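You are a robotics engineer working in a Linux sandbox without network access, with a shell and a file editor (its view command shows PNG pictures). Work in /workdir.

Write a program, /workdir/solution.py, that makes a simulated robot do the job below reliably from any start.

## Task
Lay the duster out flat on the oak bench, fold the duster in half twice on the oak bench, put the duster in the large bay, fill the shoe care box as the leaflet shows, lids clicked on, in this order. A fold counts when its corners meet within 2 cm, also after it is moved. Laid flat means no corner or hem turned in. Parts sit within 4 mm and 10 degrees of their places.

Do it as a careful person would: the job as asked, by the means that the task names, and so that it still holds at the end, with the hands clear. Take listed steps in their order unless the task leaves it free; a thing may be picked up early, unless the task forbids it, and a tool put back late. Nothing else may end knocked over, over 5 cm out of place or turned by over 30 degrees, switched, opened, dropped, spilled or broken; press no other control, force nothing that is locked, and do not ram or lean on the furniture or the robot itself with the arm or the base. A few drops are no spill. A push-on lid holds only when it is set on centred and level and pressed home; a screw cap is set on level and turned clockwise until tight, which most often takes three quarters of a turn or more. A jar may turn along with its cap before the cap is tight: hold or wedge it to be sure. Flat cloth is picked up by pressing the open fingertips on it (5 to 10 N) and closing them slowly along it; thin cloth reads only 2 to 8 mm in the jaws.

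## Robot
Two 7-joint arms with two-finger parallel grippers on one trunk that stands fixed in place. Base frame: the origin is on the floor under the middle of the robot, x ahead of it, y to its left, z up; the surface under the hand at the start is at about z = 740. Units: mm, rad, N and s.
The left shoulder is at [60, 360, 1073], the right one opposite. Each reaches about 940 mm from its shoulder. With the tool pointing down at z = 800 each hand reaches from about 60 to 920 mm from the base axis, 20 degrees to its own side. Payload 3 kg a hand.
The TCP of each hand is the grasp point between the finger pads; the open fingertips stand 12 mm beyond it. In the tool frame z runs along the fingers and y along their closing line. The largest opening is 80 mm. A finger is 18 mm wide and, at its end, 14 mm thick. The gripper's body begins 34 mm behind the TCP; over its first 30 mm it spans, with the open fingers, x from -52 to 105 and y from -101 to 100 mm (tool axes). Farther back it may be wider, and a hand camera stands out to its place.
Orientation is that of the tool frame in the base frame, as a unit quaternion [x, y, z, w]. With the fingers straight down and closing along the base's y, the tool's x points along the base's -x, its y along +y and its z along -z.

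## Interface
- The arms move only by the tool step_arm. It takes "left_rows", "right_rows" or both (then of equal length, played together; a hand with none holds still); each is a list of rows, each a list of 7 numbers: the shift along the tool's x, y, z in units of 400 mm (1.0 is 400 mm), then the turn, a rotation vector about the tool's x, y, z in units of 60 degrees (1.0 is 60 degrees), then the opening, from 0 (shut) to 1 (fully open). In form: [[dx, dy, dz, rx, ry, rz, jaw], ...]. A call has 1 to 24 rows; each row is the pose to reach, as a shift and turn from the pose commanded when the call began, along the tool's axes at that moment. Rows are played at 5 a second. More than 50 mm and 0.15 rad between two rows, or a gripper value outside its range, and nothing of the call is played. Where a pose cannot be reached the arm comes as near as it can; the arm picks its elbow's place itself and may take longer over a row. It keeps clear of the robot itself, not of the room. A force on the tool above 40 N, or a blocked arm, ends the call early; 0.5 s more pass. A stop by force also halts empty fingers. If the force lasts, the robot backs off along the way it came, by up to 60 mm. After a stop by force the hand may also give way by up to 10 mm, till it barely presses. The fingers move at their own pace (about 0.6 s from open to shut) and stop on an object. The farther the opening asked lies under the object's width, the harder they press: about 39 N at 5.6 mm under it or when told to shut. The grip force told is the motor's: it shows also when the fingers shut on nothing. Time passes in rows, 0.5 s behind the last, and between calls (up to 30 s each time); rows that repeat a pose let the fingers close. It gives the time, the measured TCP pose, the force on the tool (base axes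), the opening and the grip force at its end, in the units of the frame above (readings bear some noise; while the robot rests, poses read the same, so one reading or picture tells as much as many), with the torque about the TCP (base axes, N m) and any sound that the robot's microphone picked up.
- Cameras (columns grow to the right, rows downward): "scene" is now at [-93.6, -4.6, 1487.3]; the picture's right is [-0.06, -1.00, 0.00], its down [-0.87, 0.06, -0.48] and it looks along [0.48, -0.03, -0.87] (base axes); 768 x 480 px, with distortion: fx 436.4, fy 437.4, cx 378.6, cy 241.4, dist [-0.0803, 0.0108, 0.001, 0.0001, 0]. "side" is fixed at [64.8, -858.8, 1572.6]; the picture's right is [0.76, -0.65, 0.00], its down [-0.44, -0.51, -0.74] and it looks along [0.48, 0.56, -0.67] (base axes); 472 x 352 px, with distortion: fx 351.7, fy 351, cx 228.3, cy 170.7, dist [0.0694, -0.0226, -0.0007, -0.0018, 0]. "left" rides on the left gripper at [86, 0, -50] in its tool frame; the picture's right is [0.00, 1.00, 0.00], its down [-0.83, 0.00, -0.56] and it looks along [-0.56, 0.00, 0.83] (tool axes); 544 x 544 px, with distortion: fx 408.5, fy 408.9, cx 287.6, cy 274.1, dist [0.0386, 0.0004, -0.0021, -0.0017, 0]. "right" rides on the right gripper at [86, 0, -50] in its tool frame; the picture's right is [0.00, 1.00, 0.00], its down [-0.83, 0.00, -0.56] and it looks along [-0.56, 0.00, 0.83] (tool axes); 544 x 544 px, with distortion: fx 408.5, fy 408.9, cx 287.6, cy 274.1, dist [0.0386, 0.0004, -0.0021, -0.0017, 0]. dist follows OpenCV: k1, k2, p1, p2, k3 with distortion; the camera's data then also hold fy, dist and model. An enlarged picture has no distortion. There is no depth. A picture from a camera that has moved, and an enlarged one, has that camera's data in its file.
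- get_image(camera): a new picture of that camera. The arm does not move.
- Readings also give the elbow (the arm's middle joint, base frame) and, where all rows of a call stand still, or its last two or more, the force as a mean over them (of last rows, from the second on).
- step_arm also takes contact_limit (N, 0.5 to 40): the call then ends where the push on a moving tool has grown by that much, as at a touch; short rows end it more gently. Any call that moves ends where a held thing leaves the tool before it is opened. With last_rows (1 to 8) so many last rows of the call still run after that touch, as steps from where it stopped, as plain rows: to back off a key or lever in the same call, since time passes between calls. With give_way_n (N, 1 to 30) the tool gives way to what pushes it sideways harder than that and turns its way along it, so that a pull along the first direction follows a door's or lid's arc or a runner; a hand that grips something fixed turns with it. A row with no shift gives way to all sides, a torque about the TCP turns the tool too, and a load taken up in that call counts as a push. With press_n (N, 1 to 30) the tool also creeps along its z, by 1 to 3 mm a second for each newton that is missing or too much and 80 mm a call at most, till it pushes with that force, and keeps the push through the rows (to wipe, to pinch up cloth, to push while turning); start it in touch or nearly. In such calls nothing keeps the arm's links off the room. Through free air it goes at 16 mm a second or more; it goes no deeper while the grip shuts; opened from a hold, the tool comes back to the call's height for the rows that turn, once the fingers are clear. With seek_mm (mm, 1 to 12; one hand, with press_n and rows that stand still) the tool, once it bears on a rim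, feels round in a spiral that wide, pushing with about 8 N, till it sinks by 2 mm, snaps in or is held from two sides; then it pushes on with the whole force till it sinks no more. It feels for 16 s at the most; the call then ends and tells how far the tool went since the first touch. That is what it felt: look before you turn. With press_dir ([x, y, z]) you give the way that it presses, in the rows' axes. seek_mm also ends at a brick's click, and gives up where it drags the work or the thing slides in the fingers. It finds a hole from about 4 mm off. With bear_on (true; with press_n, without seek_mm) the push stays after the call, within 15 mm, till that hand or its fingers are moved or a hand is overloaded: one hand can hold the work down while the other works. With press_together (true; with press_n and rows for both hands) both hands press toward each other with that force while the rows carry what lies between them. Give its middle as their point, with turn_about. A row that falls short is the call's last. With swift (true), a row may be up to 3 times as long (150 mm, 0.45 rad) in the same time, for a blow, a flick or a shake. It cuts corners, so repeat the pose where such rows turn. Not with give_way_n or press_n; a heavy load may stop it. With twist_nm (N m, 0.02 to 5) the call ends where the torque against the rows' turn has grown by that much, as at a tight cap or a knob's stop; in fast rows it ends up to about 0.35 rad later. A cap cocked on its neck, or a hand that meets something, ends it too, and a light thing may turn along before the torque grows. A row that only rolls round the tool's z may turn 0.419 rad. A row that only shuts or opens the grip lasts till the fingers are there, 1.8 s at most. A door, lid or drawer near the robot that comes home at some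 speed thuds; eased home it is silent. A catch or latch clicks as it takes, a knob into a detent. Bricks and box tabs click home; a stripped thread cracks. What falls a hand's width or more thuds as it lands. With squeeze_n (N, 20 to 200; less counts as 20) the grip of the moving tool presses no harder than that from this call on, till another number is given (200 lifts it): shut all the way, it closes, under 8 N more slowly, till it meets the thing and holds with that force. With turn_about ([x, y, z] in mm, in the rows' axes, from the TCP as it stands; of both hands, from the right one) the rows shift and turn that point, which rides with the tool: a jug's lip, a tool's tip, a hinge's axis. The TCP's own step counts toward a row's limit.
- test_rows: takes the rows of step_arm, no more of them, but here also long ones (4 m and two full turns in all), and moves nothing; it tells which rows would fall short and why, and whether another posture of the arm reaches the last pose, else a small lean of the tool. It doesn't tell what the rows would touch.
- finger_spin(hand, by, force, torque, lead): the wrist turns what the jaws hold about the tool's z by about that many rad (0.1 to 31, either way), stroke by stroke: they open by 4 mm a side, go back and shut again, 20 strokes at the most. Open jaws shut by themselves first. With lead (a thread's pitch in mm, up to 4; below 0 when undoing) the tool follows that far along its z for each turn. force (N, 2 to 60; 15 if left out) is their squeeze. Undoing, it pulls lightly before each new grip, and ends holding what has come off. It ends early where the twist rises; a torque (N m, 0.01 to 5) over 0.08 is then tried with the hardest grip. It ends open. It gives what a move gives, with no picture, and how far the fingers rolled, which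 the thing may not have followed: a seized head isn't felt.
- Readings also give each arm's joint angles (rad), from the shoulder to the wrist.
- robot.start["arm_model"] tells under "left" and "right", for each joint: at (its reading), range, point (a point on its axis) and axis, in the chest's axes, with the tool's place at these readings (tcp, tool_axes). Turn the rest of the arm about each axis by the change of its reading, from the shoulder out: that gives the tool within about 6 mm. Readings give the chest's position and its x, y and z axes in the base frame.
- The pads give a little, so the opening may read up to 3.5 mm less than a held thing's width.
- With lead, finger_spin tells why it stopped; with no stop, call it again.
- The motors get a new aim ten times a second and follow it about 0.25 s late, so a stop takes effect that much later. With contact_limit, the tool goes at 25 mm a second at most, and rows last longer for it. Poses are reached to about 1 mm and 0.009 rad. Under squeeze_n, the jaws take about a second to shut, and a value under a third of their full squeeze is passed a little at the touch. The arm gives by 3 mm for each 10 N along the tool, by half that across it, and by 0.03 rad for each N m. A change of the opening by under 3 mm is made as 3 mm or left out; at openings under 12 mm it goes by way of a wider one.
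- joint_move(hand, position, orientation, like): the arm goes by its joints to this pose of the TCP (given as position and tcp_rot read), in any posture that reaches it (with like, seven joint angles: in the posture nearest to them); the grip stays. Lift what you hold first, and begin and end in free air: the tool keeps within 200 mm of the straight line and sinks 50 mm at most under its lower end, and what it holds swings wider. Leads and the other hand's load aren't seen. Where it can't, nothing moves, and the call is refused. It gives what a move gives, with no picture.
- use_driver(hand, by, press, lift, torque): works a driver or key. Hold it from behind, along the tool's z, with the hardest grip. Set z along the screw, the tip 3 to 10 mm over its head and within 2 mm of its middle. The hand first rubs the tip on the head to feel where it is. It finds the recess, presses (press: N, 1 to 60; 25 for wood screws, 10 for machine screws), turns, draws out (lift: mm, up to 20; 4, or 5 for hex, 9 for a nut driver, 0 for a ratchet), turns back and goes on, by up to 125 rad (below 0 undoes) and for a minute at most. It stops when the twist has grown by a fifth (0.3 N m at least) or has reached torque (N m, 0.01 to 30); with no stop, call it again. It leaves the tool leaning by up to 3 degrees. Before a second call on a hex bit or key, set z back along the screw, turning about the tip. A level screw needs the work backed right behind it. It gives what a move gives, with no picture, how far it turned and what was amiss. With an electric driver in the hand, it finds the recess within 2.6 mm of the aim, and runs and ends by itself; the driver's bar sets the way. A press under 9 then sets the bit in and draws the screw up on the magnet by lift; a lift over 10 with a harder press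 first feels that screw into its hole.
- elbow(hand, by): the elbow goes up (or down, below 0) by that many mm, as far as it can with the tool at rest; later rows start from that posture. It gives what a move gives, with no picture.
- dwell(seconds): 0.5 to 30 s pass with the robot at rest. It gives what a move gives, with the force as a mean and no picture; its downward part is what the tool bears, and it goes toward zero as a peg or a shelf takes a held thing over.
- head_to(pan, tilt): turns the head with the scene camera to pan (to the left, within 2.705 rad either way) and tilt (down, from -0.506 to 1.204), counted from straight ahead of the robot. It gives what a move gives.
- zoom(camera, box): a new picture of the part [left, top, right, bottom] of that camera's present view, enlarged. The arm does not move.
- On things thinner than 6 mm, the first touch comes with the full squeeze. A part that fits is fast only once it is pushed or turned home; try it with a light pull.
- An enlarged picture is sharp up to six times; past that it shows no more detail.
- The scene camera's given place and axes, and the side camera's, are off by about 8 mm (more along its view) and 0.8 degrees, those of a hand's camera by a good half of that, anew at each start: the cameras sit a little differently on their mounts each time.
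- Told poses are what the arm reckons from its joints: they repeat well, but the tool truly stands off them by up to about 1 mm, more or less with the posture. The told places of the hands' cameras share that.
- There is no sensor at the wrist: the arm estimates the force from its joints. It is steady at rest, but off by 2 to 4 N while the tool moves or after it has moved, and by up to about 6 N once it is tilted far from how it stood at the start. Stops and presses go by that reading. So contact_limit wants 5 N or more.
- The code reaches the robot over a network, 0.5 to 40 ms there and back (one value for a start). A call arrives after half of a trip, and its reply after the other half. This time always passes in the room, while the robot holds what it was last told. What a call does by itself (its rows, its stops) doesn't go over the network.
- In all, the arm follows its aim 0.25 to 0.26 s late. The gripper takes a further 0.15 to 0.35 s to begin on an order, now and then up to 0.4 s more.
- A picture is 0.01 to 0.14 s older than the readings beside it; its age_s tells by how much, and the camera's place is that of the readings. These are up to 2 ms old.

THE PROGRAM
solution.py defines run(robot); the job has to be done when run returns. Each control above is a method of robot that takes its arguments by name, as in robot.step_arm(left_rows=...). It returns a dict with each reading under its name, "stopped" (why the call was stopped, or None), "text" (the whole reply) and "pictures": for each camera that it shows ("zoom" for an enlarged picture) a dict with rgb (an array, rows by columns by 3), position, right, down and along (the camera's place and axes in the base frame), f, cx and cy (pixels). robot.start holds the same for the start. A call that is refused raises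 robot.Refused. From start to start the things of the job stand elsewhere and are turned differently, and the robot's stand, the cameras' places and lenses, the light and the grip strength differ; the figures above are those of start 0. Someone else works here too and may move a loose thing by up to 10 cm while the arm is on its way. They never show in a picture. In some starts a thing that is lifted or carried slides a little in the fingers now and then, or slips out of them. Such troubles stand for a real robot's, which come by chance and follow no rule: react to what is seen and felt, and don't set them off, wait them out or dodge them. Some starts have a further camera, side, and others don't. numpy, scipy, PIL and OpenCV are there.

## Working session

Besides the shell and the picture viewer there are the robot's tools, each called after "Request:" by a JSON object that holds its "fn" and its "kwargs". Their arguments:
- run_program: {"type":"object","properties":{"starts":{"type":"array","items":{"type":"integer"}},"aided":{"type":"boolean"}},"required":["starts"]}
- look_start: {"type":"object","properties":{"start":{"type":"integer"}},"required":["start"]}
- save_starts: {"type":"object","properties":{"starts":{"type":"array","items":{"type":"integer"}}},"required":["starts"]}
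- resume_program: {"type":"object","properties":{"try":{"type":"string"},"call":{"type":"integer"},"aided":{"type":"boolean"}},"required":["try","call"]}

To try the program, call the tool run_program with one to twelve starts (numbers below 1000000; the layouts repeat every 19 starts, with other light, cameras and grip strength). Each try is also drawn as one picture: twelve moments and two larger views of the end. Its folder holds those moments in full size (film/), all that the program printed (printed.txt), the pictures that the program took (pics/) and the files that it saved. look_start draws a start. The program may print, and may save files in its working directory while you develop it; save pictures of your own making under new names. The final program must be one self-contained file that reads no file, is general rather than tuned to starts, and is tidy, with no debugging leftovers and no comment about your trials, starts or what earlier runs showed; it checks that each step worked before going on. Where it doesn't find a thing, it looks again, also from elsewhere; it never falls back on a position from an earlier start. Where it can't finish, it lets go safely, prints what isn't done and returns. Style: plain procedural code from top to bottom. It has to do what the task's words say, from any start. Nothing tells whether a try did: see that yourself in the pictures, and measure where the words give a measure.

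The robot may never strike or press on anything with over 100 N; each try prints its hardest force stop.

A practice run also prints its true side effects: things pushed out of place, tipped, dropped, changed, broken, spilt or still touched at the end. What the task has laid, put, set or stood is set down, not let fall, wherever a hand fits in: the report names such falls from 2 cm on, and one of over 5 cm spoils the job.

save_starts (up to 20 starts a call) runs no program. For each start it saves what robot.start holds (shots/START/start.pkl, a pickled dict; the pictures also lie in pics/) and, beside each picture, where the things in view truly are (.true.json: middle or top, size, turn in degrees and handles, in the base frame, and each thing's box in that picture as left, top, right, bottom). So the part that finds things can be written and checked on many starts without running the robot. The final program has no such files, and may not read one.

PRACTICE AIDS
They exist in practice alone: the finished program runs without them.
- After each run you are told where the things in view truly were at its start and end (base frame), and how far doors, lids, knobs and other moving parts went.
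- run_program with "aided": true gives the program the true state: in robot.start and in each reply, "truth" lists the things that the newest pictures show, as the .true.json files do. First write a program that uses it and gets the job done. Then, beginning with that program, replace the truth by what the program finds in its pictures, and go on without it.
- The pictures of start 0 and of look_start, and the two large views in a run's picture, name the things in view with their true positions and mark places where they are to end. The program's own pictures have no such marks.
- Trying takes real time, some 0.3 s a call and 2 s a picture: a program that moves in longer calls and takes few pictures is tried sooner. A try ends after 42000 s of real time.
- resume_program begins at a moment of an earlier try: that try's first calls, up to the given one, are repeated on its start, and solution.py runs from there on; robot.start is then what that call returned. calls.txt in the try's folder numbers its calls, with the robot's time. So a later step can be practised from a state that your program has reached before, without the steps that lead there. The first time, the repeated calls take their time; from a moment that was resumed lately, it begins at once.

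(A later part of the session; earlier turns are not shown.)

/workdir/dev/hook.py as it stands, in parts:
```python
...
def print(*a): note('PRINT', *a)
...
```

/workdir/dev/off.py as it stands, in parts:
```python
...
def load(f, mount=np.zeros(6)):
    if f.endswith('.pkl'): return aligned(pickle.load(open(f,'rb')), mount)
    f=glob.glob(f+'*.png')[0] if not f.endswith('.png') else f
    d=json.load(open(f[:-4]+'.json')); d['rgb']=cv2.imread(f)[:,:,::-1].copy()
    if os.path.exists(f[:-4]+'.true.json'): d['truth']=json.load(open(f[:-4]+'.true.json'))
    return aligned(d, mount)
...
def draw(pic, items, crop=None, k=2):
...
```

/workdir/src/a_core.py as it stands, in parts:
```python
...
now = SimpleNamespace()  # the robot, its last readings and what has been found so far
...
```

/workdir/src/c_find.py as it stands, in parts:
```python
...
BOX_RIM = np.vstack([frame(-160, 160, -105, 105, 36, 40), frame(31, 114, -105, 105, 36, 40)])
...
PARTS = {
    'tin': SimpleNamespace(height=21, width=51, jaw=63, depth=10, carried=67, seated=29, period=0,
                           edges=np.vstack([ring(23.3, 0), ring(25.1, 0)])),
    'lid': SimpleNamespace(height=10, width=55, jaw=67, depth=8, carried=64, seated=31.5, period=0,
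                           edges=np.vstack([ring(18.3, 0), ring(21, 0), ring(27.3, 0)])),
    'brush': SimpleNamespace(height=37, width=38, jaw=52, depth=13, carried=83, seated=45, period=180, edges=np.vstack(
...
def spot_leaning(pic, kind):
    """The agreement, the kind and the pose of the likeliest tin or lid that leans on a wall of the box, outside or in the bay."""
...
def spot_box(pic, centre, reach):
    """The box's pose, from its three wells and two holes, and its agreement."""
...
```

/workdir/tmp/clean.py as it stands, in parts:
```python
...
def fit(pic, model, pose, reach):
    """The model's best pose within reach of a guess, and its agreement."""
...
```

```bash
cd /workdir; cat src/d_work.py
```

```text
# ---------------------------------------------------------------- handling the duster

ALL_LAYERS = [(20, 18.5, 2.6), (29, 18, 2.6)]  # tries at the crest of the second fold: see take_by_fold
ANY_LAYER = [(20, 18.5, 0.6), (24, 17, 0.6)]


def has_cloth(hand):
    return now.jaw[hand] == 0 and opening(hand) > 0.6


def carry(ways, step=45.0):
    """A move with cloth in the hands."""
    go(ways, step)
    if any(not has_cloth(hand) or np.linalg.norm(position(hand) - way[-1][0]) > 15 for hand, way in ways.items()):
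        raise Stuck('the duster slipped or caught')


def rolled(turn, way, degrees):
    """The rotation with the finger on the side of a bearing lowered."""
    return Rot.from_rotvec(np.radians(degrees) * unit(way + 90)) * turn


def drawn_back(p, turn):
    """The rotation, tipped so that the wrist stays clear of the trunk."""
    return Rot.from_rotvec([0, np.arcsin(np.clip((380 - p[0]) / 210, 0, 0.65)), 0]) * turn


def touch_down(grips, jaw, height):
    travel({hand: [(at(p, BENCH + 60), leaned(hand, p, turn), jaw)] for hand, (p, turn) in grips.items()})
    go({hand: [(at(p, BENCH + height), None, None)] for hand, (p, _) in grips.items()}, step=25)
    if any(position(hand)[2] > BENCH + height + 12 for hand in grips):
        raise Stuck('something is in the way of the fingers')


def let_fall(hands, jaw, lift=100):
    """Opens the fingers on the bench and draws back."""
    play({hand: [(position(hand) - lift * t * now.turn[hand].apply(UP), now.turn[hand], jaw) for t in (0, 0, 0.2, 0.6, 1)]
          for hand in hands})


def leave_cloth():
    """Lowers what the hands still hold of the duster onto the bench and lets go."""
    for hand in filter(has_cloth, HANDS):
        p = position(hand)
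        move(hand, [max(p[0], now.edge + 200), p[1], p[2]], now.turn[hand], step=25)
        move(hand, at(position(hand), BENCH + 30), facing(heading_of(hand)), step=25)
    let_fall(HANDS, 40)


def pinched(hands, least=0.6):
    """Whether all these hands have cloth of a thickness; if not, they let go again."""
    if any(now.reading[hand + '_gripper_force'] < 25 for hand in hands):
        stay(hands, 2, 0, squeeze_n=60)
    note('pinched', [(hand, position(hand), opening(hand)) for hand in hands])
    if all(least < opening(hand) < 14 for hand in hands):
        if rise(hands, 4) or all(map(has_cloth, hands)) and rise(hands, 4):
            return True
    let_fall(hands, 40)
    return False


def pinch(grips, jaw=40, height=16, press=7):
    """Presses the open fingertips on the cloth and closes them along it."""
    touch_down(grips, jaw, height)
    play({hand: [(position(hand), now.turn[hand], wide) for wide in [jaw] * (height - 13) + [0]] for hand in grips},
         press_n=press, squeeze_n=60)
    return pinched(list(grips))


def work_place():
    """The middle of the far hem of a duster that is spread between the box and the tray."""
    right, left = placed(BOX_RIM[:, :3], now.box)[:, 1].max() + 165, now.tray[:, 1].min() - 190
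    x = min(now.edge + 305, max(660, now.edge + 285), now.leaflet[0] - 100)
    return np.array([x, np.clip(40, right, left) if right < left else (right + left) / 2, BENCH])


def raised_tip(hand, first, tip):
    """A tip of the outline in a first picture, found again by a hand's camera and placed at its true height."""
    pic = picture(hand)
    note_keep(hand[0], pic)
    rims = [outline(pic, tip.at, 110), outline(pic, tip.at, 110, strict=True, glare=30)]
    best, least = tip, 12.0
    for other in [other for rim in rims if rim is not None for other in tips(rim)]:
        slopes = [(view['at'] - t.at) / (view['at'][2] - t.at[2]) for view, t in ((first, tip), (pic, other))]
        gap, closing = other.at - tip.at, slopes[0] - slopes[1]
        height = np.clip(gap @ closing / (closing @ closing + 0.02), 0, 25)
        miss = np.linalg.norm(gap - height * closing)
        if miss < least and abs(wrap(other.inward - tip.inward)) < 40:
            other.at = other.at + height * slopes[1]
            other.inward += wrap(tip.inward - other.inward) / 2
            best, least = other, miss
    note_corner('tip %s %s' % (_fmt([least, best.inward, *best.hems]), _fmt([tip.flaw, tip.inward])), best.at)
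    return best


def take_corner(hand, way, across):
    """Pinches the corner that sticks out farthest along a bearing: across its first hem, or else by its point."""
    for deeper in (0, 0, 2, 3):
        pic, rim = look_at_duster()
        found = [tip for tip in tips(rim) if floor_at(tip.at) == 0 and (tip.at - now.leaflet)[0] < -30]
        found = [tip for tip in found if tip.flaw < 6] or found
        if not found:
            break
        tip = max(found, key=lambda tip: tip.at @ unit(way) - 5 * tip.flaw)
        turn = leaned(hand, tip.at, facing(tip.inward + (-45 if across else 90)))
        travel({hand: [(at(tip.at, BENCH + 160), turn, 40)]})
        travel({hand: [(at(tip.at, BENCH + 105), None, None)]})
        tip = raised_tip(hand, pic, tip)
        if across:
            heading = tip.hems[0] - 8
            if pinch({hand: (tip.at + 14 * unit(heading) + (11 + deeper) * unit(heading + 90), facing(heading))}):
                return
        elif pinch({hand: (tip.at + (11 + deeper) * unit(tip.inward), facing(tip.inward + 90))}):
            return
        park(hand)
    raise Stuck('no corner of the duster could be picked up')


def lay_out(headings):
    """Hangs the duster from two corners, pulls their hem taut and draws it over the bench's edge onto the bench."""
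    far, y, _ = work_place()

    def held_at(x, half, z):
        return {hand: (p, drawn_back(p, facing(headings[hand])), None)
                for hand in HANDS for p in [np.array([x, y + SIDE[hand] * half, BENCH + z])]}

    x = now.edge + 130
    carry(together({hand: (position(hand) + 120 * UP, None, None) for hand in HANDS},
                   held_at(x, 92, 355), held_at(x, 107, 355)), 38)
    go(together(held_at(x, 146, 355)), step=10, contact_limit=7)
    half = apart(position('left'), position('right')) / 2 - 3
    note('span', 2 * half + 6)
    way = [(now.edge - 25, 355), (now.edge - 25, 245), (now.edge + 30, 160), (now.edge + 110, 90), (far - 60, 55), (far, 22)]
    carry(together(*(held_at(x, half, z) for x, z in way)), 32)
    let_fall(HANDS, 36)
    now.duster = np.array([far - 135, y, BENCH])


def smooth_corner(hand, way):
    """Presses down the ridge that a hand has left beneath it in a hem which faces along a bearing."""
    p, out = at(position(hand), BENCH), unit(way)
    go({hand: [(p + 11 * out + z * UP, None, 0) for z in (50, 30)]})
    go({hand: [(p + 5 * out + 24 * UP, None, None), (p + out + 14 * UP, None, None)]}, step=4)
    stay([hand], 3, press_n=6)
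    move(hand, p + 110 * UP, jaw=60)


def spread_duster():
    """Lays the duster out flat and gives its outline."""
    for _ in range(4):
        try:
            take_corner('left', -45, across=False)
            p = position('left')
            aside = [p[0] + 30, min(p[1] + 155, now.tray[:, 1].min() + 20), BENCH + 110]
            carry({'left': [(p + 70 * UP, None, None), (np.array(aside), facing(-70), None)]}, 35)
            note('aside', aside[1] - p[1])
            take_corner('right', -105, across=True)
            lay_out({'left': 68, 'right': 65})
            smooth_corner('right', -25)
        except Stuck as trouble:
            print('Trying again:', trouble)
            leave_cloth()
        park(*HANDS)
        flat = folded_as(DUSTER, DUSTER, 2)
        if flat is not None:
            return flat
    raise Stuck('the duster does not lie flat')


def stroke_out(hand, other, p, way):
    """Strokes the curl that a grip at p has left in the hem flat toward a bearing, while the other hand pins both layers."""
    ahead, inward = unit(way), way - 90 * SIDE[hand]
    pin = p + 152 * unit(inward) - 55 * ahead
    ways = {other: [(at(position(other), BENCH + 65), None, None), (at(pin, BENCH + 65), facing(inward + 180, 10), 60)]}
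    if apart(position(hand), p) > 60:
        ways[hand] = [(at(position(hand), BENCH + 65), None, None), (at(p - 2 * ahead, BENCH + 65), facing(inward), 36)]
    travel(ways)
    go({one: [(at(way[-1][0], BENCH + 19), None, None)] for one, way in ways.items()}, step=25)
    stay([other], 4, press_n=8, bear_on=True)
    note('pin', other, position(other)[2], force(other)[2])
    if has_cloth(hand):
        stay([hand], 2, 36)
    move(hand, at(p + 54 * ahead - 3 * unit(inward), BENCH + 18), step=10)
    stay([hand], 4, press_n=7)


def take_near_hem(flat):
    """Pinches the two near corners across their hem; gives the outline as it was and the bearing of the far hem."""
    for deeper in (0, 1, 2):
        near_right, _, _, near_left = flat.corners
        way = bearing(near_left - near_right) - 90
        corners, inward = {'left': near_left, 'right': near_right}, {hand: way - 90 * SIDE[hand] for hand in HANDS}
        turns = {hand: facing(inward[hand], -(10 + 7 * deeper) * (apart(p, SHOULDER[hand]) < 300)) for hand, p in corners.items()}
        try:
            travel({hand: [(at(p + 25 * unit(way), BENCH + 140), turns[hand], 40)] for hand, p in corners.items()})
            corners = {hand: corner_seen(hand, p, (way, inward[hand])) for hand, p in corners.items()}
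            grips = {hand: (p + (12 + deeper) * unit(way) + 15 * unit(inward[hand]), turns[hand])
                     for hand, p in corners.items() if p is not None}
            if len(grips) == 2 and pinch(grips):
                return flat, way, bearing(corners['left'] - corners['right'])
        except Stuck as trouble:
            print('Trying again:', trouble)
            rise(HANDS, 60)
        park(*HANDS)
        flat = folded_as(DUSTER, DUSTER, 4) or flat
    raise Stuck("the duster's hem could not be picked up")


def fold_forward(flat):
    """Folds the near half onto the far one and gives the strip's outline."""
    flat, way, near_hem = take_near_hem(flat)
    start, ahead = {hand: position(hand) for hand in HANDS}, unit(way)
    half = apart(*start.values()) / 2 + 1.5

    def arc(corners, shares):
        # A lower layer that has begun to swing round goes on doing so while the upper one comes down.
        middle, across = (corners['left'] + corners['right']) / 2, bearing(corners['left'] - corners['right'])
        swing = np.clip(across - near_hem, -2, 1)
        across += 0.8 * swing - 0.3
        note('swing', swing)
        ends = {hand: middle + (SIDE[hand] * half + 2.2 * swing - 2) * unit(across) - 28 * unit(across - 90) for hand in HANDS}
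        return {hand: [(at(start[hand] * (1 - t) + end * t, BENCH + 15 + 6 * t + 105 * abs(np.sin(np.pi * t)) ** 0.9),
                        facing(way - 90 * SIDE[hand]) if t > 0.3 else None, None) for t in shares] for hand, end in ends.items()}

    # The pinch has drawn the whole duster nearer, so its far corners are looked at again on the way.
    corners = {'left': flat.corners[2] - 17 * ahead, 'right': flat.corners[1] - 17 * ahead}
    carry(arc(corners, np.arange(1, 14) / 16))
    seen = {hand: corner_seen(hand, p, (way + 180, way - 90 * SIDE[hand]), 3, 35) for hand, p in corners.items()}
    shifts = {hand: p - corners[hand] for hand, p in seen.items() if p is not None and apart(p, corners[hand]) < 25}
    note('guess', shifts)
    carry(arc({hand: p + shifts.get(hand, sum(shifts.values())) for hand, p in corners.items()}, np.arange(14, 17) / 16))

    # The left hand keeps the top layer in place until the right one pins it.
    grips = {hand: position(hand) for hand in HANDS}
    stay(['right'], 3, 36)
    note_fold('open', 'left', grips['left']); note_fold('open', 'right', grips['right'])
    stroke_out('left', 'right', grips['left'], way)
    stroke_out('right', 'left', grips['right'], way)
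    park(*HANDS)
    now.duster = now.duster + 55 * ahead
    strip = folded_as(DUSTER / 2 - 2, DUSTER, 5)
    if strip is None:
        raise Stuck('the first fold is not even')
    return strip


def slide_duster(shape, goal, heading, turn):
    """Slides and turns the folded duster on the bench under the right hand's fingertips."""
    travel({'right': [(at(shape.middle, BENCH + 110), facing(heading), 80)]})
    move('right', at(shape.middle, BENCH + 23), step=30)
    stay(['right'], 5, press_n=7)
    note('slide from', position('right')[2], force('right')[2], turn)
    p, rows = position('right'), min(20, int(max(abs(turn) / 6, apart(shape.middle, goal) / 18)) + 2)
    play({'right': [(p + at(goal - shape.middle, 0) * t, facing(heading + turn * min(1, t / 0.85)), 80)
                    for t in np.linspace(0, 1, rows + 1)]}, press_n=7)
    rise(['right'], 70)
    park('right')
    now.duster = goal


def turn_strip(strip):
    """Turns the strip so that it points away from the robot, with its fold on the left, where both hands have room."""
    off, heading, goal = strip.yaw + 90, 175, work_place() - [125, 0, 0]
    for _ in range(4):
        slide_duster(strip, goal, heading, -off)
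        strip = folded_as(DUSTER, DUSTER / 2 - 2, 5)
        if strip is None:
            raise Stuck('the first fold has come apart')
        off, heading, goal[1] = strip.yaw, strip.yaw + 90, max(goal[1], -75)
        if abs(off) < 8 and abs(strip.middle[0] - goal[0]) < 40 and abs(strip.middle[1] - goal[1]) < 15 + 25 * (goal[1] > -50):
            break
    return strip


def gather(openings):
    """Takes the pressing fingers of hands through these openings."""
    play({hand: [(position(hand), now.turn[hand], jaw) for jaw in jaws] for hand, jaws in openings.items()},
         press_n=8, squeeze_n=60)


def clamp(hand, height):
    """Raises the nearly closed fingers along a pleat and shuts them on it."""
    move(hand, at(position(hand), BENCH + height), None, max(13, opening(hand)))
    stay([hand], 3, 0, squeeze_n=60)


def fold_middle(strip):
    """Lifts the strip by its middle, so that its halves hang together, and draws them over the bench's edge onto it."""
    note('M', 'true-est', (np.mean(true_things('duster')[0]['own_corners'], 0) - strip.middle)[0])
    way, width = strip.yaw, strip.sides[1::2].mean()
    half, pitch = 52.5, 10
    middle = strip.middle + (width / 2 - 19.5 - half) * unit(way - 90)
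    grips = {hand: (middle + half * unit(way + 90 * SIDE[hand]), facing(way - 90 * SIDE[hand], pitch)) for hand in HANDS}
    touch_down(grips, 80, 19)

    # The fingers raise a tall pleat while they press, and shut on it only when they are off the bench.
    # The left hand goes first and lifts its pleat, so that both layers rise together under the right one.
    stay(HANDS, 6, press_n=8)
    note('pressing', [(position(hand)[2], force(hand)[2]) for hand in HANDS])
    gather({'left': (80, 13), 'right': (80, 48)})
    clamp('left', 28)
    move('left', at(position('left'), BENCH + 60), step=12)
    note_keep('r', picture('right'))
    gather({'right': (48, 48, 13)})
    clamp('right', 34)
    if not pinched(HANDS):
        raise Stuck("the duster's middle could not be picked up")
    half = apart(position('left'), position('right')) / 2
    x, y, _ = (position('left') + position('right')) / 2

    def held_at(x, y, z, way=0.0, hands=HANDS):
        return {hand: (p, drawn_back(p, facing(way - 90 * SIDE[hand], pitch)), None)
                for hand in hands for p in [at([x, y, 0] + half * unit(way + 90 * SIDE[hand]), BENCH + z)]}

    lane = max(y, -75)
    carry(together(held_at(x, y, 90, way), held_at(x, y, 175, way), held_at(now.edge - 28, lane, 175)), 25)
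    note_hand('right', 'hang'); note([opening(hand) for hand in HANDS])
    way = ((-28, 95), (0, 78), (60, 65), (140, 45), (170, 21))
    carry(together(*(held_at(now.edge + x, lane, z) for x, z in way)), 18)
    note_spread('right', 'landed')
    stay(HANDS, 2, 15)
    go({hand: [(position(hand) + [0, half + 4, 0], None, None)] for hand in HANDS}, step=14)
    stay(['right'], 2, 0, squeeze_n=60)
    note('regrip', opening('right'))
    go({'left': [(position('left') + [0, 60, 80], None, 80)]})
    park('left')
    now.duster = at(position('right') - [50, 0, 0], BENCH)
    let_fall(['right'], 30)
    park('right')
    return square_up(packet_seen(180))


def square_up(packet):
    """Hangs the folded duster from its fold and draws it onto the bench once more, which pulls the slack out of its layers."""
    if take_by_fold(packet, ALL_LAYERS[::1 - 2 * (variant() % 2)]):
        p = position('right')
        way = [(at(p, BENCH + z), facing(packet.yaw - 90), None) for z in (90, 175)]

        # It comes down with a drift toward its first fold, so that the lowest corner is stroked outward, not under.
        for x, y, z in ((-28, 0, 175), (-28, 0, 95), (0, 0, 78), (60, 4, 65), (160, 29, 45), (220, 32, 22)):
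            q = np.array([now.edge + x, p[1] + y, BENCH + z])
            way.append((q, drawn_back(q, facing(90)), None))
        go({'right': way}, 22)
        note_spread('right', 'squared'); note('held', opening('right'))
        now.duster = at(position('right') - [60, 0, 0], BENCH)
        let_fall(['right'], 30)
        park('right')
    return packet_seen(180)


def fold_twice(flat):
    """Folds the flat duster in four and gives its outline; after a mishap it is laid out flat again."""
    for _ in range(2):
        try:
            return fold_middle(turn_strip(fold_forward(flat)))
        except Stuck as trouble:
            print('Trying again:', trouble)
            leave_cloth()
            park(*HANDS)
            flat = spread_duster()
    return fold_middle(turn_strip(fold_forward(flat)))


def packet_seen(yaw):
    packet = folded_as(DUSTER / 2, DUSTER / 2 + 2, 8, yaw)
    if packet is None:
        raise Stuck('the duster does not lie folded in four')
    return packet


def beside_bay(packet, distance):
    """Slides the folded duster to a distance from the bay's middle, its fold toward it; gives its outline there."""
    for _ in range(4):
        bay, yaw = placed(BAY, now.box)[0], now.box[3] + 90
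        way = next((way for way in yaw + np.arange(20) if (bay + distance * unit(way))[0] + 76 * np.abs(unit(way)).sum()
                    < now.leaflet[0] - 12), yaw + 20)
        if apart(packet.middle, bay + distance * unit(way)) < 14 and abs(way - packet.yaw) < 7:
            break
        slide_duster(packet, bay + distance * unit(way), 25 - (way - packet.yaw) / 2, way - packet.yaw)
        packet = packet_seen(way)
    return packet


def take_by_fold(packet, tries):
    """Pinches the crest of the second fold: the inner finger stays on the cloth while the outer one comes to it.

    Each try gives how far inside the crest that finger stands, the hand's height and the least thickness that will do.
    """
    crest, way = (packet.corners[0] + packet.corners[3]) / 2, packet.yaw
    for inner, height, least in tries:
        travel({'right': [(at(crest, BENCH + 120), facing(way - 90), 30)]})
        pic = picture('right')
        note_keep('r', pic); note('try', inner, _cloth())
        rim = outline(pic, crest, 110, 8, strict=True)
        line = None if rim is None else hem(rim, crest, way + 90, -45, 45, 30)
        if line is None:
            break
        note('spine', crossing(line, (crest, unit(way))) - crest, bearing(line[1]) - way - 90)
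        crest, steps = crossing(line, (crest, unit(way))), np.linspace(inner + 8, 13, 4)
        grip = crest + (inner - steps[0] / 2) * unit(way), rolled(facing(way - 90), way + 180, 98 / steps[0])
        touch_down({'right': grip}, steps[0], height)
        p = position('right')
        note('on crest', p[2], force('right')[2])
        rows = [(p + (steps[0] - shift) / 2 * unit(way), now.turn['right'], jaw)
                for shift, jaw in zip(np.repeat(steps, 2)[1:], np.repeat(steps, 2)[2:])]
        play({'right': rows + [(p + (steps[0] - 6) / 2 * unit(way), now.turn['right'], 13)]}, squeeze_n=60)
        stay(['right'], 2, 0, squeeze_n=60)
        if pinched(['right'], least):
            note_hand('right', 'crest')
            return True
    park('right')
    return False


def draw_into_bay(packet):
    """Draws the folded duster, held by its fold, over the wall of the large bay and lays it inside."""
    def over_bay(y, z, share):
        way = now.box[3] + 90 + share * (packet.yaw - now.box[3] - 90)
        return at(placed(BAY, now.box)[0] + y * unit(way), BENCH + z), facing(way - 90), None

    go({'right': [(at(position('right') - 10 * unit(packet.yaw), BENCH + 50), facing(packet.yaw - 90), None),
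                  over_bay(105, 75, 1)]}, 22)
    if has_cloth('right') and place_seen(picture('right'), now.box) is None:
        box, score = spot_bay(close_up(now.box, 260))
        now.box = box if score > 0.28 and apart(box, now.box) > 10 else now.box
        note('box moved', box, score)
    if has_cloth('right'):
        go({'right': [over_bay(*point) for point in ((104, 75, 1), (50, 75, 1), (5, 57, 0.7), (-46, 41, 0.3), (-66, 29, 0))]}, 22)
    note('drawn', opening('right'), from_box(position('right')) - BAY)
    let_fall(['right'], 30)
    park('right')


def stow_duster(packet):
    """Puts the folded duster in the large bay."""
    for _ in range(4):
        packet = beside_bay(packet, 222)
        if take_by_fold(packet, ALL_LAYERS[::1 - 2 * (variant() // 2 % 2)] + ANY_LAYER):
            draw_into_bay(packet)
            _dev.yaw = now.box[3] + 90
            find_box()
            if duster_in_bay():
                return
        packet = packet_seen(packet.yaw)
    raise Stuck('the duster does not go into the bay')
```

```bash
cd /workdir; cat dev/hook.py; cat src/f_run.py; cat dev/build.sh
```

```text
import os, re, sys, time, json, pickle, traceback
_log = open('log.txt', 'w')
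_t0 = time.time()
NAME = {'tin': 'polish tin', 'lid': 'polish lid', 'brush': 'shining brush', 'dauber': 'polish dauber', 'fallen dauber': 'polish dauber'}
def _fmt(x):
    if isinstance(x, np.ndarray): x = x.tolist()
    if isinstance(x, (float, np.floating)): return ('%.2f' if abs(x) < 1 else '%.1f') % x
    if isinstance(x, (list, tuple)): return '[' + ','.join(_fmt(v) for v in x) + ']'
    return str(x)
def note(*a):
    _log.write('%d|%.0f ' % (_dev.calls, _dev.time) + ' '.join(_fmt(x) for x in a) + '\n'); _log.flush()
_dev = SimpleNamespace(calls=0, time=0, truth=[], pics=0)
def startno():
    m = re.search(r'start(\d+)', os.getcwd())
    return int(m.group(1)) if m else int(os.environ.get('MOCK', 0))
def true_things(name): return [x for x in _dev.truth if x['name'] == NAME.get(name, name)]
def truth(kind, near):
    t = true_things(kind)
    if not t: return ''
    t = min(t, key=lambda x: apart(x['centre'], near))
    return 'true-est ' + _fmt([t['centre'][0] - near[0], t['centre'][1] - near[1], t['foot_top_z'][1] - near[2]]) + ' tilt %s' % t['tilt']
def truth_box(pose, found):
    t = true_things('shoe care box')
    if not t: return ''
    p = placed(from_box(pose[:3]), [*t[0]['centre'][:2], BENCH, wrap(t[0]['yaw'] + 90, now.box[3], 180)])[0]
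    return 'true-est ' + _fmt((p - found[:3])[:2])
class _Wrap:
    def __init__(s, robot): s._r = robot; s.start = robot.start; s.Refused = robot.Refused
    def __getattr__(s, name):
        def call(**kw):
            r = getattr(s._r, name)(**kw); _dev.calls += 1; _dev.time = r.get('time', _dev.time)
            if r.get('pictures'):
                _dev.pics += 1
                t = r.get('truth'); _dev.truth = (t['things'] if isinstance(t, dict) else t) or []
            elif name != 'test_rows':
                extra = [l for l in r['text'].split('\n') if l and not l.startswith(('left_', 'right_', 'time', 'chest', 'head', 'left joints', 'right joints', 'stops so far')) and 'as much as was asked' not in l]
                if extra: note('  TEXT', ' / '.join(e[:230] for e in extra))
            return r
        return call
def note_save():
    pickle.dump({k: v for k, v in vars(now).items() if k not in ('robot', 'reading')}, open('state_%03d.pkl' % _dev.calls, 'wb'))
def _load(robot, f):
    vars(now).update(pickle.load(open('/workdir/runs/' + f, 'rb'))); now.robot, now.reading = robot, robot.start
def _begin(robot):
    now.robot, now.reading, now.leaflet, now.stowed, now.sideways, now.bumps = robot, robot.start, None, [], [], []
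    now.turn = {hand: rotation(hand) for hand in HANDS}; now.jaw = {hand: 80 for hand in HANDS}
    now.mount = {camera: np.zeros(6) for camera in ('left', 'right', 'scene')}
def note_keep(name, pic):
    d = {k: v for k, v in pic.items() if isinstance(k, str)}; d['truth'] = _dev.truth
    pickle.dump(d, open('my_%03d%s.pkl' % (_dev.calls, name), 'wb'))
def note_corner(tag, p):
    d = true_things('duster')
    if not d: return note('corner', tag, p)
    c = np.array(d[0]['own_corners']); near = [i for i in range(4) if apart(c[i], p) < 40]
    note('corner', tag, p, 'true-est', ['c%d' % i + _fmt((c[i] - p).round().astype(int)) for i in near])
def _layers(d):
    c = np.array(d[0]['own_corners'], float)
    return c[[1, 2, 3, 0]]   # top, bottom, second, third
def _cloth():
    d = true_things('duster')
    if not d: return ''
    c = np.array(d[0]['own_corners']); pairs = [(i, j) for i in range(4) for j in range(i)]
    far = max(np.linalg.norm(c[i] - c[j]) for i, j in pairs); flat = max(apart(c[i], c[j]) for i, j in pairs); l = _layers(d)
    m = [1, -_dev.side, 1]
    if far < 80: return 'SPREAD %.0f/%.0f' % (far, flat) + _fmt((placed(l[:3] - l[3], [0, 0, 0, -_dev.yaw]) * m).round().astype(int)) + ' z%d' % l[3][2]
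    if d[0]['lies_open'] < 0.6 and apart(c[0], c[1]) < 70: return 'FOLD1 L' + _fmt(placed(c[1] - c[0], [0, 0, 0, -_dev.yaw])[0].round().astype(int)) + ' R' + _fmt(placed(c[2] - c[3], [0, 0, 0, -_dev.yaw])[0].round().astype(int)) + _fmt(c[[0, 3], 2].astype(int))
    return 'OPEN %s ' % d[0]['lies_open'] + _fmt(c.astype(int))
_dev.yaw = 0; _dev.side = 1
def note_sheet(s):
    if s is not None: _dev.yaw = s.yaw
    note(_cloth(), s and (s.sides.round().astype(int), round(s.stray), round(s.yaw)))
def note_cloth(tag):
    note_keep('d', close_up(now.duster, 240)); note(tag, _cloth())
def note_hand(hand, tag):
    note_keep(hand[0], picture(hand)); d = true_things('duster')
    if d:
        c = np.array(d[0]['own_corners']); p = at(position(hand), BENCH)
        c = _layers(d); note(tag, ['TB23'[i] + _fmt(((c[i] - p) * [-1, 1, 1]).round().astype(int)) for i in (0, 3, 2, 1) if apart(c[i], p) < 185])
def note_spread(hand, tag):
    note_keep(hand[0], picture(hand)); _dev.yaw = 180; note('@' + tag, _cloth())
def note_fold(tag, hand, p):
    note_keep(hand[0], picture(hand)); d = true_things('duster')
    if d:
        c = np.array(d[0]['own_corners']); i, j = (1, 0) if hand == 'left' else (2, 3)
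        note('F', tag, hand, 'top', (c[i] - at(p, BENCH)).round().astype(int), 'bottom', (c[j] - at(p, BENCH)).round().astype(int))
def note_drop(hand, name, way):
    if (hand, *name) in _dev.drop:
        _dev.drop.remove((hand, *name)); p = at(position(hand), way[0][0][2]); share = 0.45 + 0.1 * (variant() % 5)
        a, b = p + (way[0][0] - p) * share, p + (way[0][0] - p) * (share + 0.2)
        go({hand: [(p, None, None), (a, None, None), (b, None, 40)]}, step=25); note('DROP', hand, name); way[:] = [(b, now.turn[hand], None)]
def note_aim(name, offset):
    if not _dev.truth: return
    note_keep('a', picture('right')); t, b = true_things(name[0]), true_things('shoe care box')
    if not t or not b: return
    t = min(t, key=lambda x: np.linalg.norm(np.array(x['centre']) - position('right')))
    g = placed(from_box(home(name)[:3]), [*b[0]['centre'][:2], BENCH, wrap(b[0]['yaw'] + 90, now.box[3], 180)])[0]
    top = position('right') + rotation('right').apply(offset)
    note('AIM', name[0], placed([t['centre'][0] - g[0], t['centre'][1] - g[1], t['foot_top_z'][1] - top[2]], [0, 0, 0, -heading_of('right')])[0], 'tilt', t['tilt'], 'side', np.median(now.sideways or [0]))
_dev.drop = []
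def variant(): return STARTS.index(startno()) if startno() in globals().get('STARTS', []) else 0
_run = globals().get('run')
def print(*a): note('PRINT', *a)
def run(robot):
    try: (globals().get('main') or _run)(_Wrap(robot))
    except Exception:
        note(traceback.format_exc())
    note('END real', time.time() - _t0)
def force(hand): return np.array(now.reading[hand + '_contact_force'], float)


# ---------------------------------------------------------------- the job

def get_bearings():
    for pan, tilt in ((0.0, 0.9), (0.08, 0.85), (-0.08, 0.95)):
        now.mount = {camera: np.zeros(6) for camera in (*HANDS, 'scene')}
        try:
            return survey(pan, tilt)
        except Stuck as trouble:
            print('Looking again:', trouble)
            last = trouble
    raise last


def run(robot):
    now.robot, now.reading, now.leaflet, now.stowed, now.sideways, now.bumps = robot, robot.start, None, [], [], []
    now.turn, now.jaw = {hand: rotation(hand) for hand in HANDS}, {hand: opening(hand) for hand in HANDS}
    names = [(kind, colour) for kind in ('tin', 'lid') for colour in COLOURS]
    names += [('brush', 'brown'), ('dauber', 'cream'), ('dauber', 'black')]
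    left_to_do = ['laying the duster flat', 'folding it', 'putting it in the bay'] + ['the %s %s' % name[::-1] for name in names]
    try:
        get_bearings()
        note('edge', now.edge, now.leaflet, work_place(), 'VARIANT', variant()); note_save()
        flat = spread_duster()
        left_to_do.pop(0); note_save()
        packet = fold_twice(flat)
        left_to_do.pop(0); note_save()
        stow_duster(packet)
        left_to_do.pop(0); note_save()
        for name in names:
            note('=====', name)
            fill(name)
            left_to_do.pop(0); note_save()
        left_to_do += ['the %s %s' % name[::-1] for name in out_of_place(names[3:])]
        left_to_do += [] if duster_in_bay() else ['putting the duster in the bay']
    except (Stuck, robot.Refused) as trouble:
        print('Stopped:', trouble)
    stand_clear()
    print('Not done: ' + ', '.join(left_to_do) if left_to_do else 'All done.')
#!/bin/bash
# usage: dev/build.sh [extra experiment file]
cd /workdir; cat src/[a-z]_*.py dev/hook.py $@ > solution.py; python3 -m py_compile solution.py && echo built
```

```bash
cd /workdir; ls runs/085_start1017/pics | sed -n '560,640p' | tr '\n' ' '; cat > tmp/lean.py <<'EOF'
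exec(open('dev/off.py').read())
for k in ('296','297','311'):
    f=glob.glob('runs/085_start1017/pics/%s_*.png'%k)
    print(f)
    pic=load(f[0])
    now.stowed=[]; now.box=np.array([615,-305,740,-22.]); now.wells={}
    t=time.time()
    box,score=fit(pic, np.vstack([BOX_RIM]), now.box,(25,25,0,4)); print('box',box,score)
    box2,score2=spot_box(pic, now.box, 60); print('box2', box2, score2)
    now.box=box2 if score2>0.3 else box
    for kind in ('tin','lid'):
        t=time.time(); print(kind, spot_leaning(pic, kind), time.time()-t)
EOF
python3 tmp/lean.py
```

```text
['runs/085_start1017/pics/296_zoom.png']
box [ 598.06 -305.12  740.    -22.92] 0.4014107794991858
box2 [ 634.69 -423.97  740.    109.63] 0.13233309735216253
tin (0.707344199735382, '48 tin', array([ 585.52, -155.05,  773.  ,   66.23])) 0.5276448726654053
lid (0.7204871668286761, '48 lid', array([ 457.86, -268.74,  779.13,  -18.87])) 0.6216142177581787
['runs/085_start1017/pics/297_zoom.png']
box [ 600.81 -298.31  740.    -23.31] 0.41175831395959134
box2 [ 634.64 -424.77  740.    109.66] 0.13267186239279213
tin (0.4868337184728679, '41 tin', array([ 811.89, -291.91,  772.58,  -13.67])) 0.4739089012145996
lid (0.7388304182068256, '48 lid', array([ 473.25, -219.34,  779.13,  -22.01])) 0.5749266147613525
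['runs/085_start1017/pics/311_zoom.png']
box [ 600.44 -298.31  740.    -23.41] 0.41487523441784296
box2 [ 624.03 -419.77  740.    101.87] 0.1422763417852347
tin (0.3833427456155226, '34 tin', array([ 817.24, -286.3 ,  771.67,  -23.56])) 0.5198574066162109
lid (0.738805258094363, '48 lid', array([ 473.06, -219.75,  779.13,  -21.84])) 0.6319146156311035
```

```bash
cd /workdir; cat > tmp/lean.py <<'EOF'
exec(open('dev/off.py').read())
ims=[]
for k in ('296','297'):
    f=glob.glob('runs/085_start1017/pics/%s_*.png'%k)
    pic=load(f[0])
    now.stowed=[]; now.box=np.array([615,-305,740,-22.]); now.wells={}
    box,score=fit(pic, np.vstack([BOX_RIM]), now.box,(25,25,0,4)); now.box=box
    items=[(BOX_RIM,box)]
    for kind in ('tin','lid'):
        s,lean,pose=spot_leaning(pic, kind); items.append((PARTS[lean].edges,pose))
    ims.append(cv2.resize(draw(pic,items,k=1),(700,700)))
cv2.imwrite('tmp/m.png',np.hstack(ims))
EOF
python3 tmp/lean.py; sed -n 1,146p src/b_see.py
```

```text
# ---------------------------------------------------------------- pictures and edge models

def aligned(pic, mount):
    """A picture with its camera's place corrected by a shift and a turn along the camera's own axes."""
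    axes = np.array([pic['right'], pic['down'], pic['along']], float).T
    return dict(pic, at=pic['position'] + axes @ mount[:3], axes=axes @ Rot.from_rotvec(mount[3:]).as_matrix())


def picture(camera):
    return aligned(now.robot.get_image(camera=camera)['pictures'][camera], now.mount[camera])


def close_up(centre, radius):
    """The head camera's enlarged view of a round patch of the bench."""
    height, width = now.view['rgb'].shape[:2]
    uv = project(now.view, np.vstack([ring(radius, BENCH + z, *centre[:2])[:, :3] for z in (0, 60)]))
    size = np.array([width, height])
    half = size * min(0.5, (np.ptp(uv, axis=0) / size).max() / 2)
    middle = np.clip((uv.min(0) + uv.max(0)) / 2, half, size - half)
    reply = now.robot.zoom(camera='scene', box=np.r_[middle - half, middle + half].tolist())
    return aligned(reply['pictures']['zoom'], now.mount['scene'])


def views(centre, radius):
    """Pictures of a patch of the bench: from the head, again with the free hands aside, then from one of them."""
    yield close_up(centre, radius)
    free = [hand for hand in HANDS if now.jaw[hand] > 0]
    park(*free)
    yield close_up(centre, 1.4 * radius)
    hand = min(free, key=lambda hand: apart(SHOULDER[hand], centre))
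    way, back = bearing(centre[:3] - SHOULDER[hand]), np.clip(apart(centre, SHOULDER[hand]) - 620, 0, 210)
    travel({hand: [(at(centre[:3] - back * unit(way), BENCH + 330), facing(way, back / 7 - 25), None)]})
    pic = picture(hand)
    park(hand)
    yield pic


def project(pic, points):
    c = (np.asarray(points) - pic['at']) @ pic['axes']
    depth = np.maximum(c[..., 2], 1.0)
    x, y = np.clip(c[..., 0] / depth, -1.5, 1.5), np.clip(c[..., 1] / depth, -1.5, 1.5)
    if 'dist' in pic:
        k1, k2, p1, p2, k3 = pic['dist']
        r2 = x * x + y * y
        k = 1 + r2 * (k1 + r2 * (k2 + r2 * k3))
        x, y = x * k + 2 * p1 * x * y + p2 * (r2 + 2 * x * x), y * k + p1 * (r2 + 2 * y * y) + 2 * p2 * x * y
    return np.stack([pic['f'] * x + pic['cx'], pic.get('fy', pic['f']) * y + pic['cy']], -1)


def sample(image, uv):
    uv = np.asarray(uv, np.float32)
    flat = uv.reshape(-1, 2)
    values = cv2.remap(image, np.pad(flat, ((0, -len(flat) % 1024), (0, 0))).reshape(-1, 1024, 2), None,
                       cv2.INTER_LINEAR)
    return values.reshape(-1, *image.shape[2:])[:len(flat)].reshape(uv.shape[:-1] + image.shape[2:])


def tones(rgb):
    """Brightness, redness and yellowness on a log scale."""
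    red, green, blue = np.moveaxis(np.log(rgb.astype(np.float32) + 8), -1, 0)
    return np.stack([green, red - green, green - blue], -1)


def tones_at(pic, points):
    """The tones at points in the room, counted from those of the oak in the same picture."""
    if 'oak' not in pic:
        t = tones(pic['rgb'][::3, ::3]).reshape(-1, 3)
        oak = ((t > [4.2, 0.02, 0.08]) & (t < [5.5, 0.36, 0.42])).all(1)
        pic['oak'] = np.median(t[oak] if oak.any() else t, axis=0)
    return tones(sample(pic['rgb'], project(pic, points))) - pic['oak']


def plane(x0, x1, y0, y1, z, step):
    """Points of a level plane, in rows of equal x."""
    return np.stack(np.meshgrid(np.arange(x0, x1, step), np.arange(y0, y1, step), [z], indexing='ij'), -1)[:, :, 0]


def in_view(pic, points, margin=0):
    uv = project(pic, points)
    return ((uv >= margin) & (uv < np.array(pic['rgb'].shape[1::-1]) - 1 - margin)).all(-1)


def pixels_per_mm(pic, p):
    return pic['f'] / np.linalg.norm(np.asarray(p)[:3] - pic['at'])


def edge_field(pic, blur):
    """Squared colour gradients of a picture: their mean over all directions, and how they vary with it."""
    blur = round(blur, 1)
    if blur not in pic:
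        image = cv2.GaussianBlur(np.log(pic['rgb'].astype(np.float32) + 25), (0, 0), blur)
        gx, gy = (cv2.Sobel(image, -1, i, 1 - i, ksize=1) * blur for i in (1, 0))
        pic[blur] = np.dstack([v.mean(2) / 2 for v in (gx * gx + gy * gy, gx * gx - gy * gy, 2 * gx * gy)])
    return pic[blur]


def ring(radius, z, x=0.0, y=0.0, n=32):
    """A model's round edge: rows of a point and the edge's direction there."""
    a = np.arange(n) * 2 * np.pi / n
    return np.stack([x + radius * np.cos(a), y + radius * np.sin(a), z + 0 * a, -np.sin(a), np.cos(a), 0 * a], 1)


def stroke(p, q, n):
    """A model's straight edge."""
    p, way = np.array(p, float), np.subtract(q, p)
    return np.array([[*(p + way * (i + 0.5) / n), *(way / np.linalg.norm(way))] for i in range(n)])


def frame(x0, x1, y0, y1, z, n):
    corners = [(x0, y0, z), (x1, y0, z), (x1, y1, z), (x0, y1, z)]
    return np.vstack([stroke(corners[i - 1], corners[i], n) for i in range(4)])


def edge_strength(pic, model, poses, blur):
    """The picture's gradient across and along the model's edges, at each point and for each pose."""
    points = placed(model[:, :3], poses)
    uv = project(pic, points)
    tu, tv = np.moveaxis(project(pic, points + placed(model[:, 3:], poses, 0)) - uv, -1, 0)
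    mean, straight, slanted = np.moveaxis(sample(edge_field(pic, blur), uv), -1, 0)
    along = (straight * (tu * tu - tv * tv) + 2 * slanted * tu * tv) / (tu * tu + tv * tv + 1e-9)
    return np.sqrt(np.maximum(mean - along, 0)), np.sqrt(np.maximum(mean + along, 0))


def agreement(pic, model, poses, blur):
    """For each pose, about the share of the model's edges that the picture shows."""
    flat = np.reshape(poses, (-1, 4))
    scores = []
    for some in np.array_split(flat, len(flat) * len(model) // 100000 + 1):
        across, along = edge_strength(pic, model, some, blur)
        scores.append(((across - along) / (across + along + 0.03)).mean(-1))
    return np.concatenate(scores).reshape(np.shape(poses)[:-1])


def fit(pic, model, pose, reach):
    """The model's best pose within reach of a guess, and its agreement."""
    k = pixels_per_mm(pic, pose)
    steps = np.array([1, 1, 1.5, 57 / np.hypot(model[:, 0], model[:, 1]).max()]) * max(1.0, 1 / k)
    poses = grid(pose, reach, steps).reshape(-1, 4)
    pose = poses[agreement(pic, model, poses, max(1.0, 0.6 * k)).argmax()]
    for _ in range(4):
        poses = grid(pose, steps * np.sign(reach), steps / 2).reshape(-1, 4)
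        pose = poses[np.sqrt(edge_strength(pic, model, poses, max(1.0, 0.3 * k))[0]).mean(-1).argmax()]
        steps = steps / 2
    return pose, float(agreement(pic, model, pose, max(1.0, 0.4 * k)))
```

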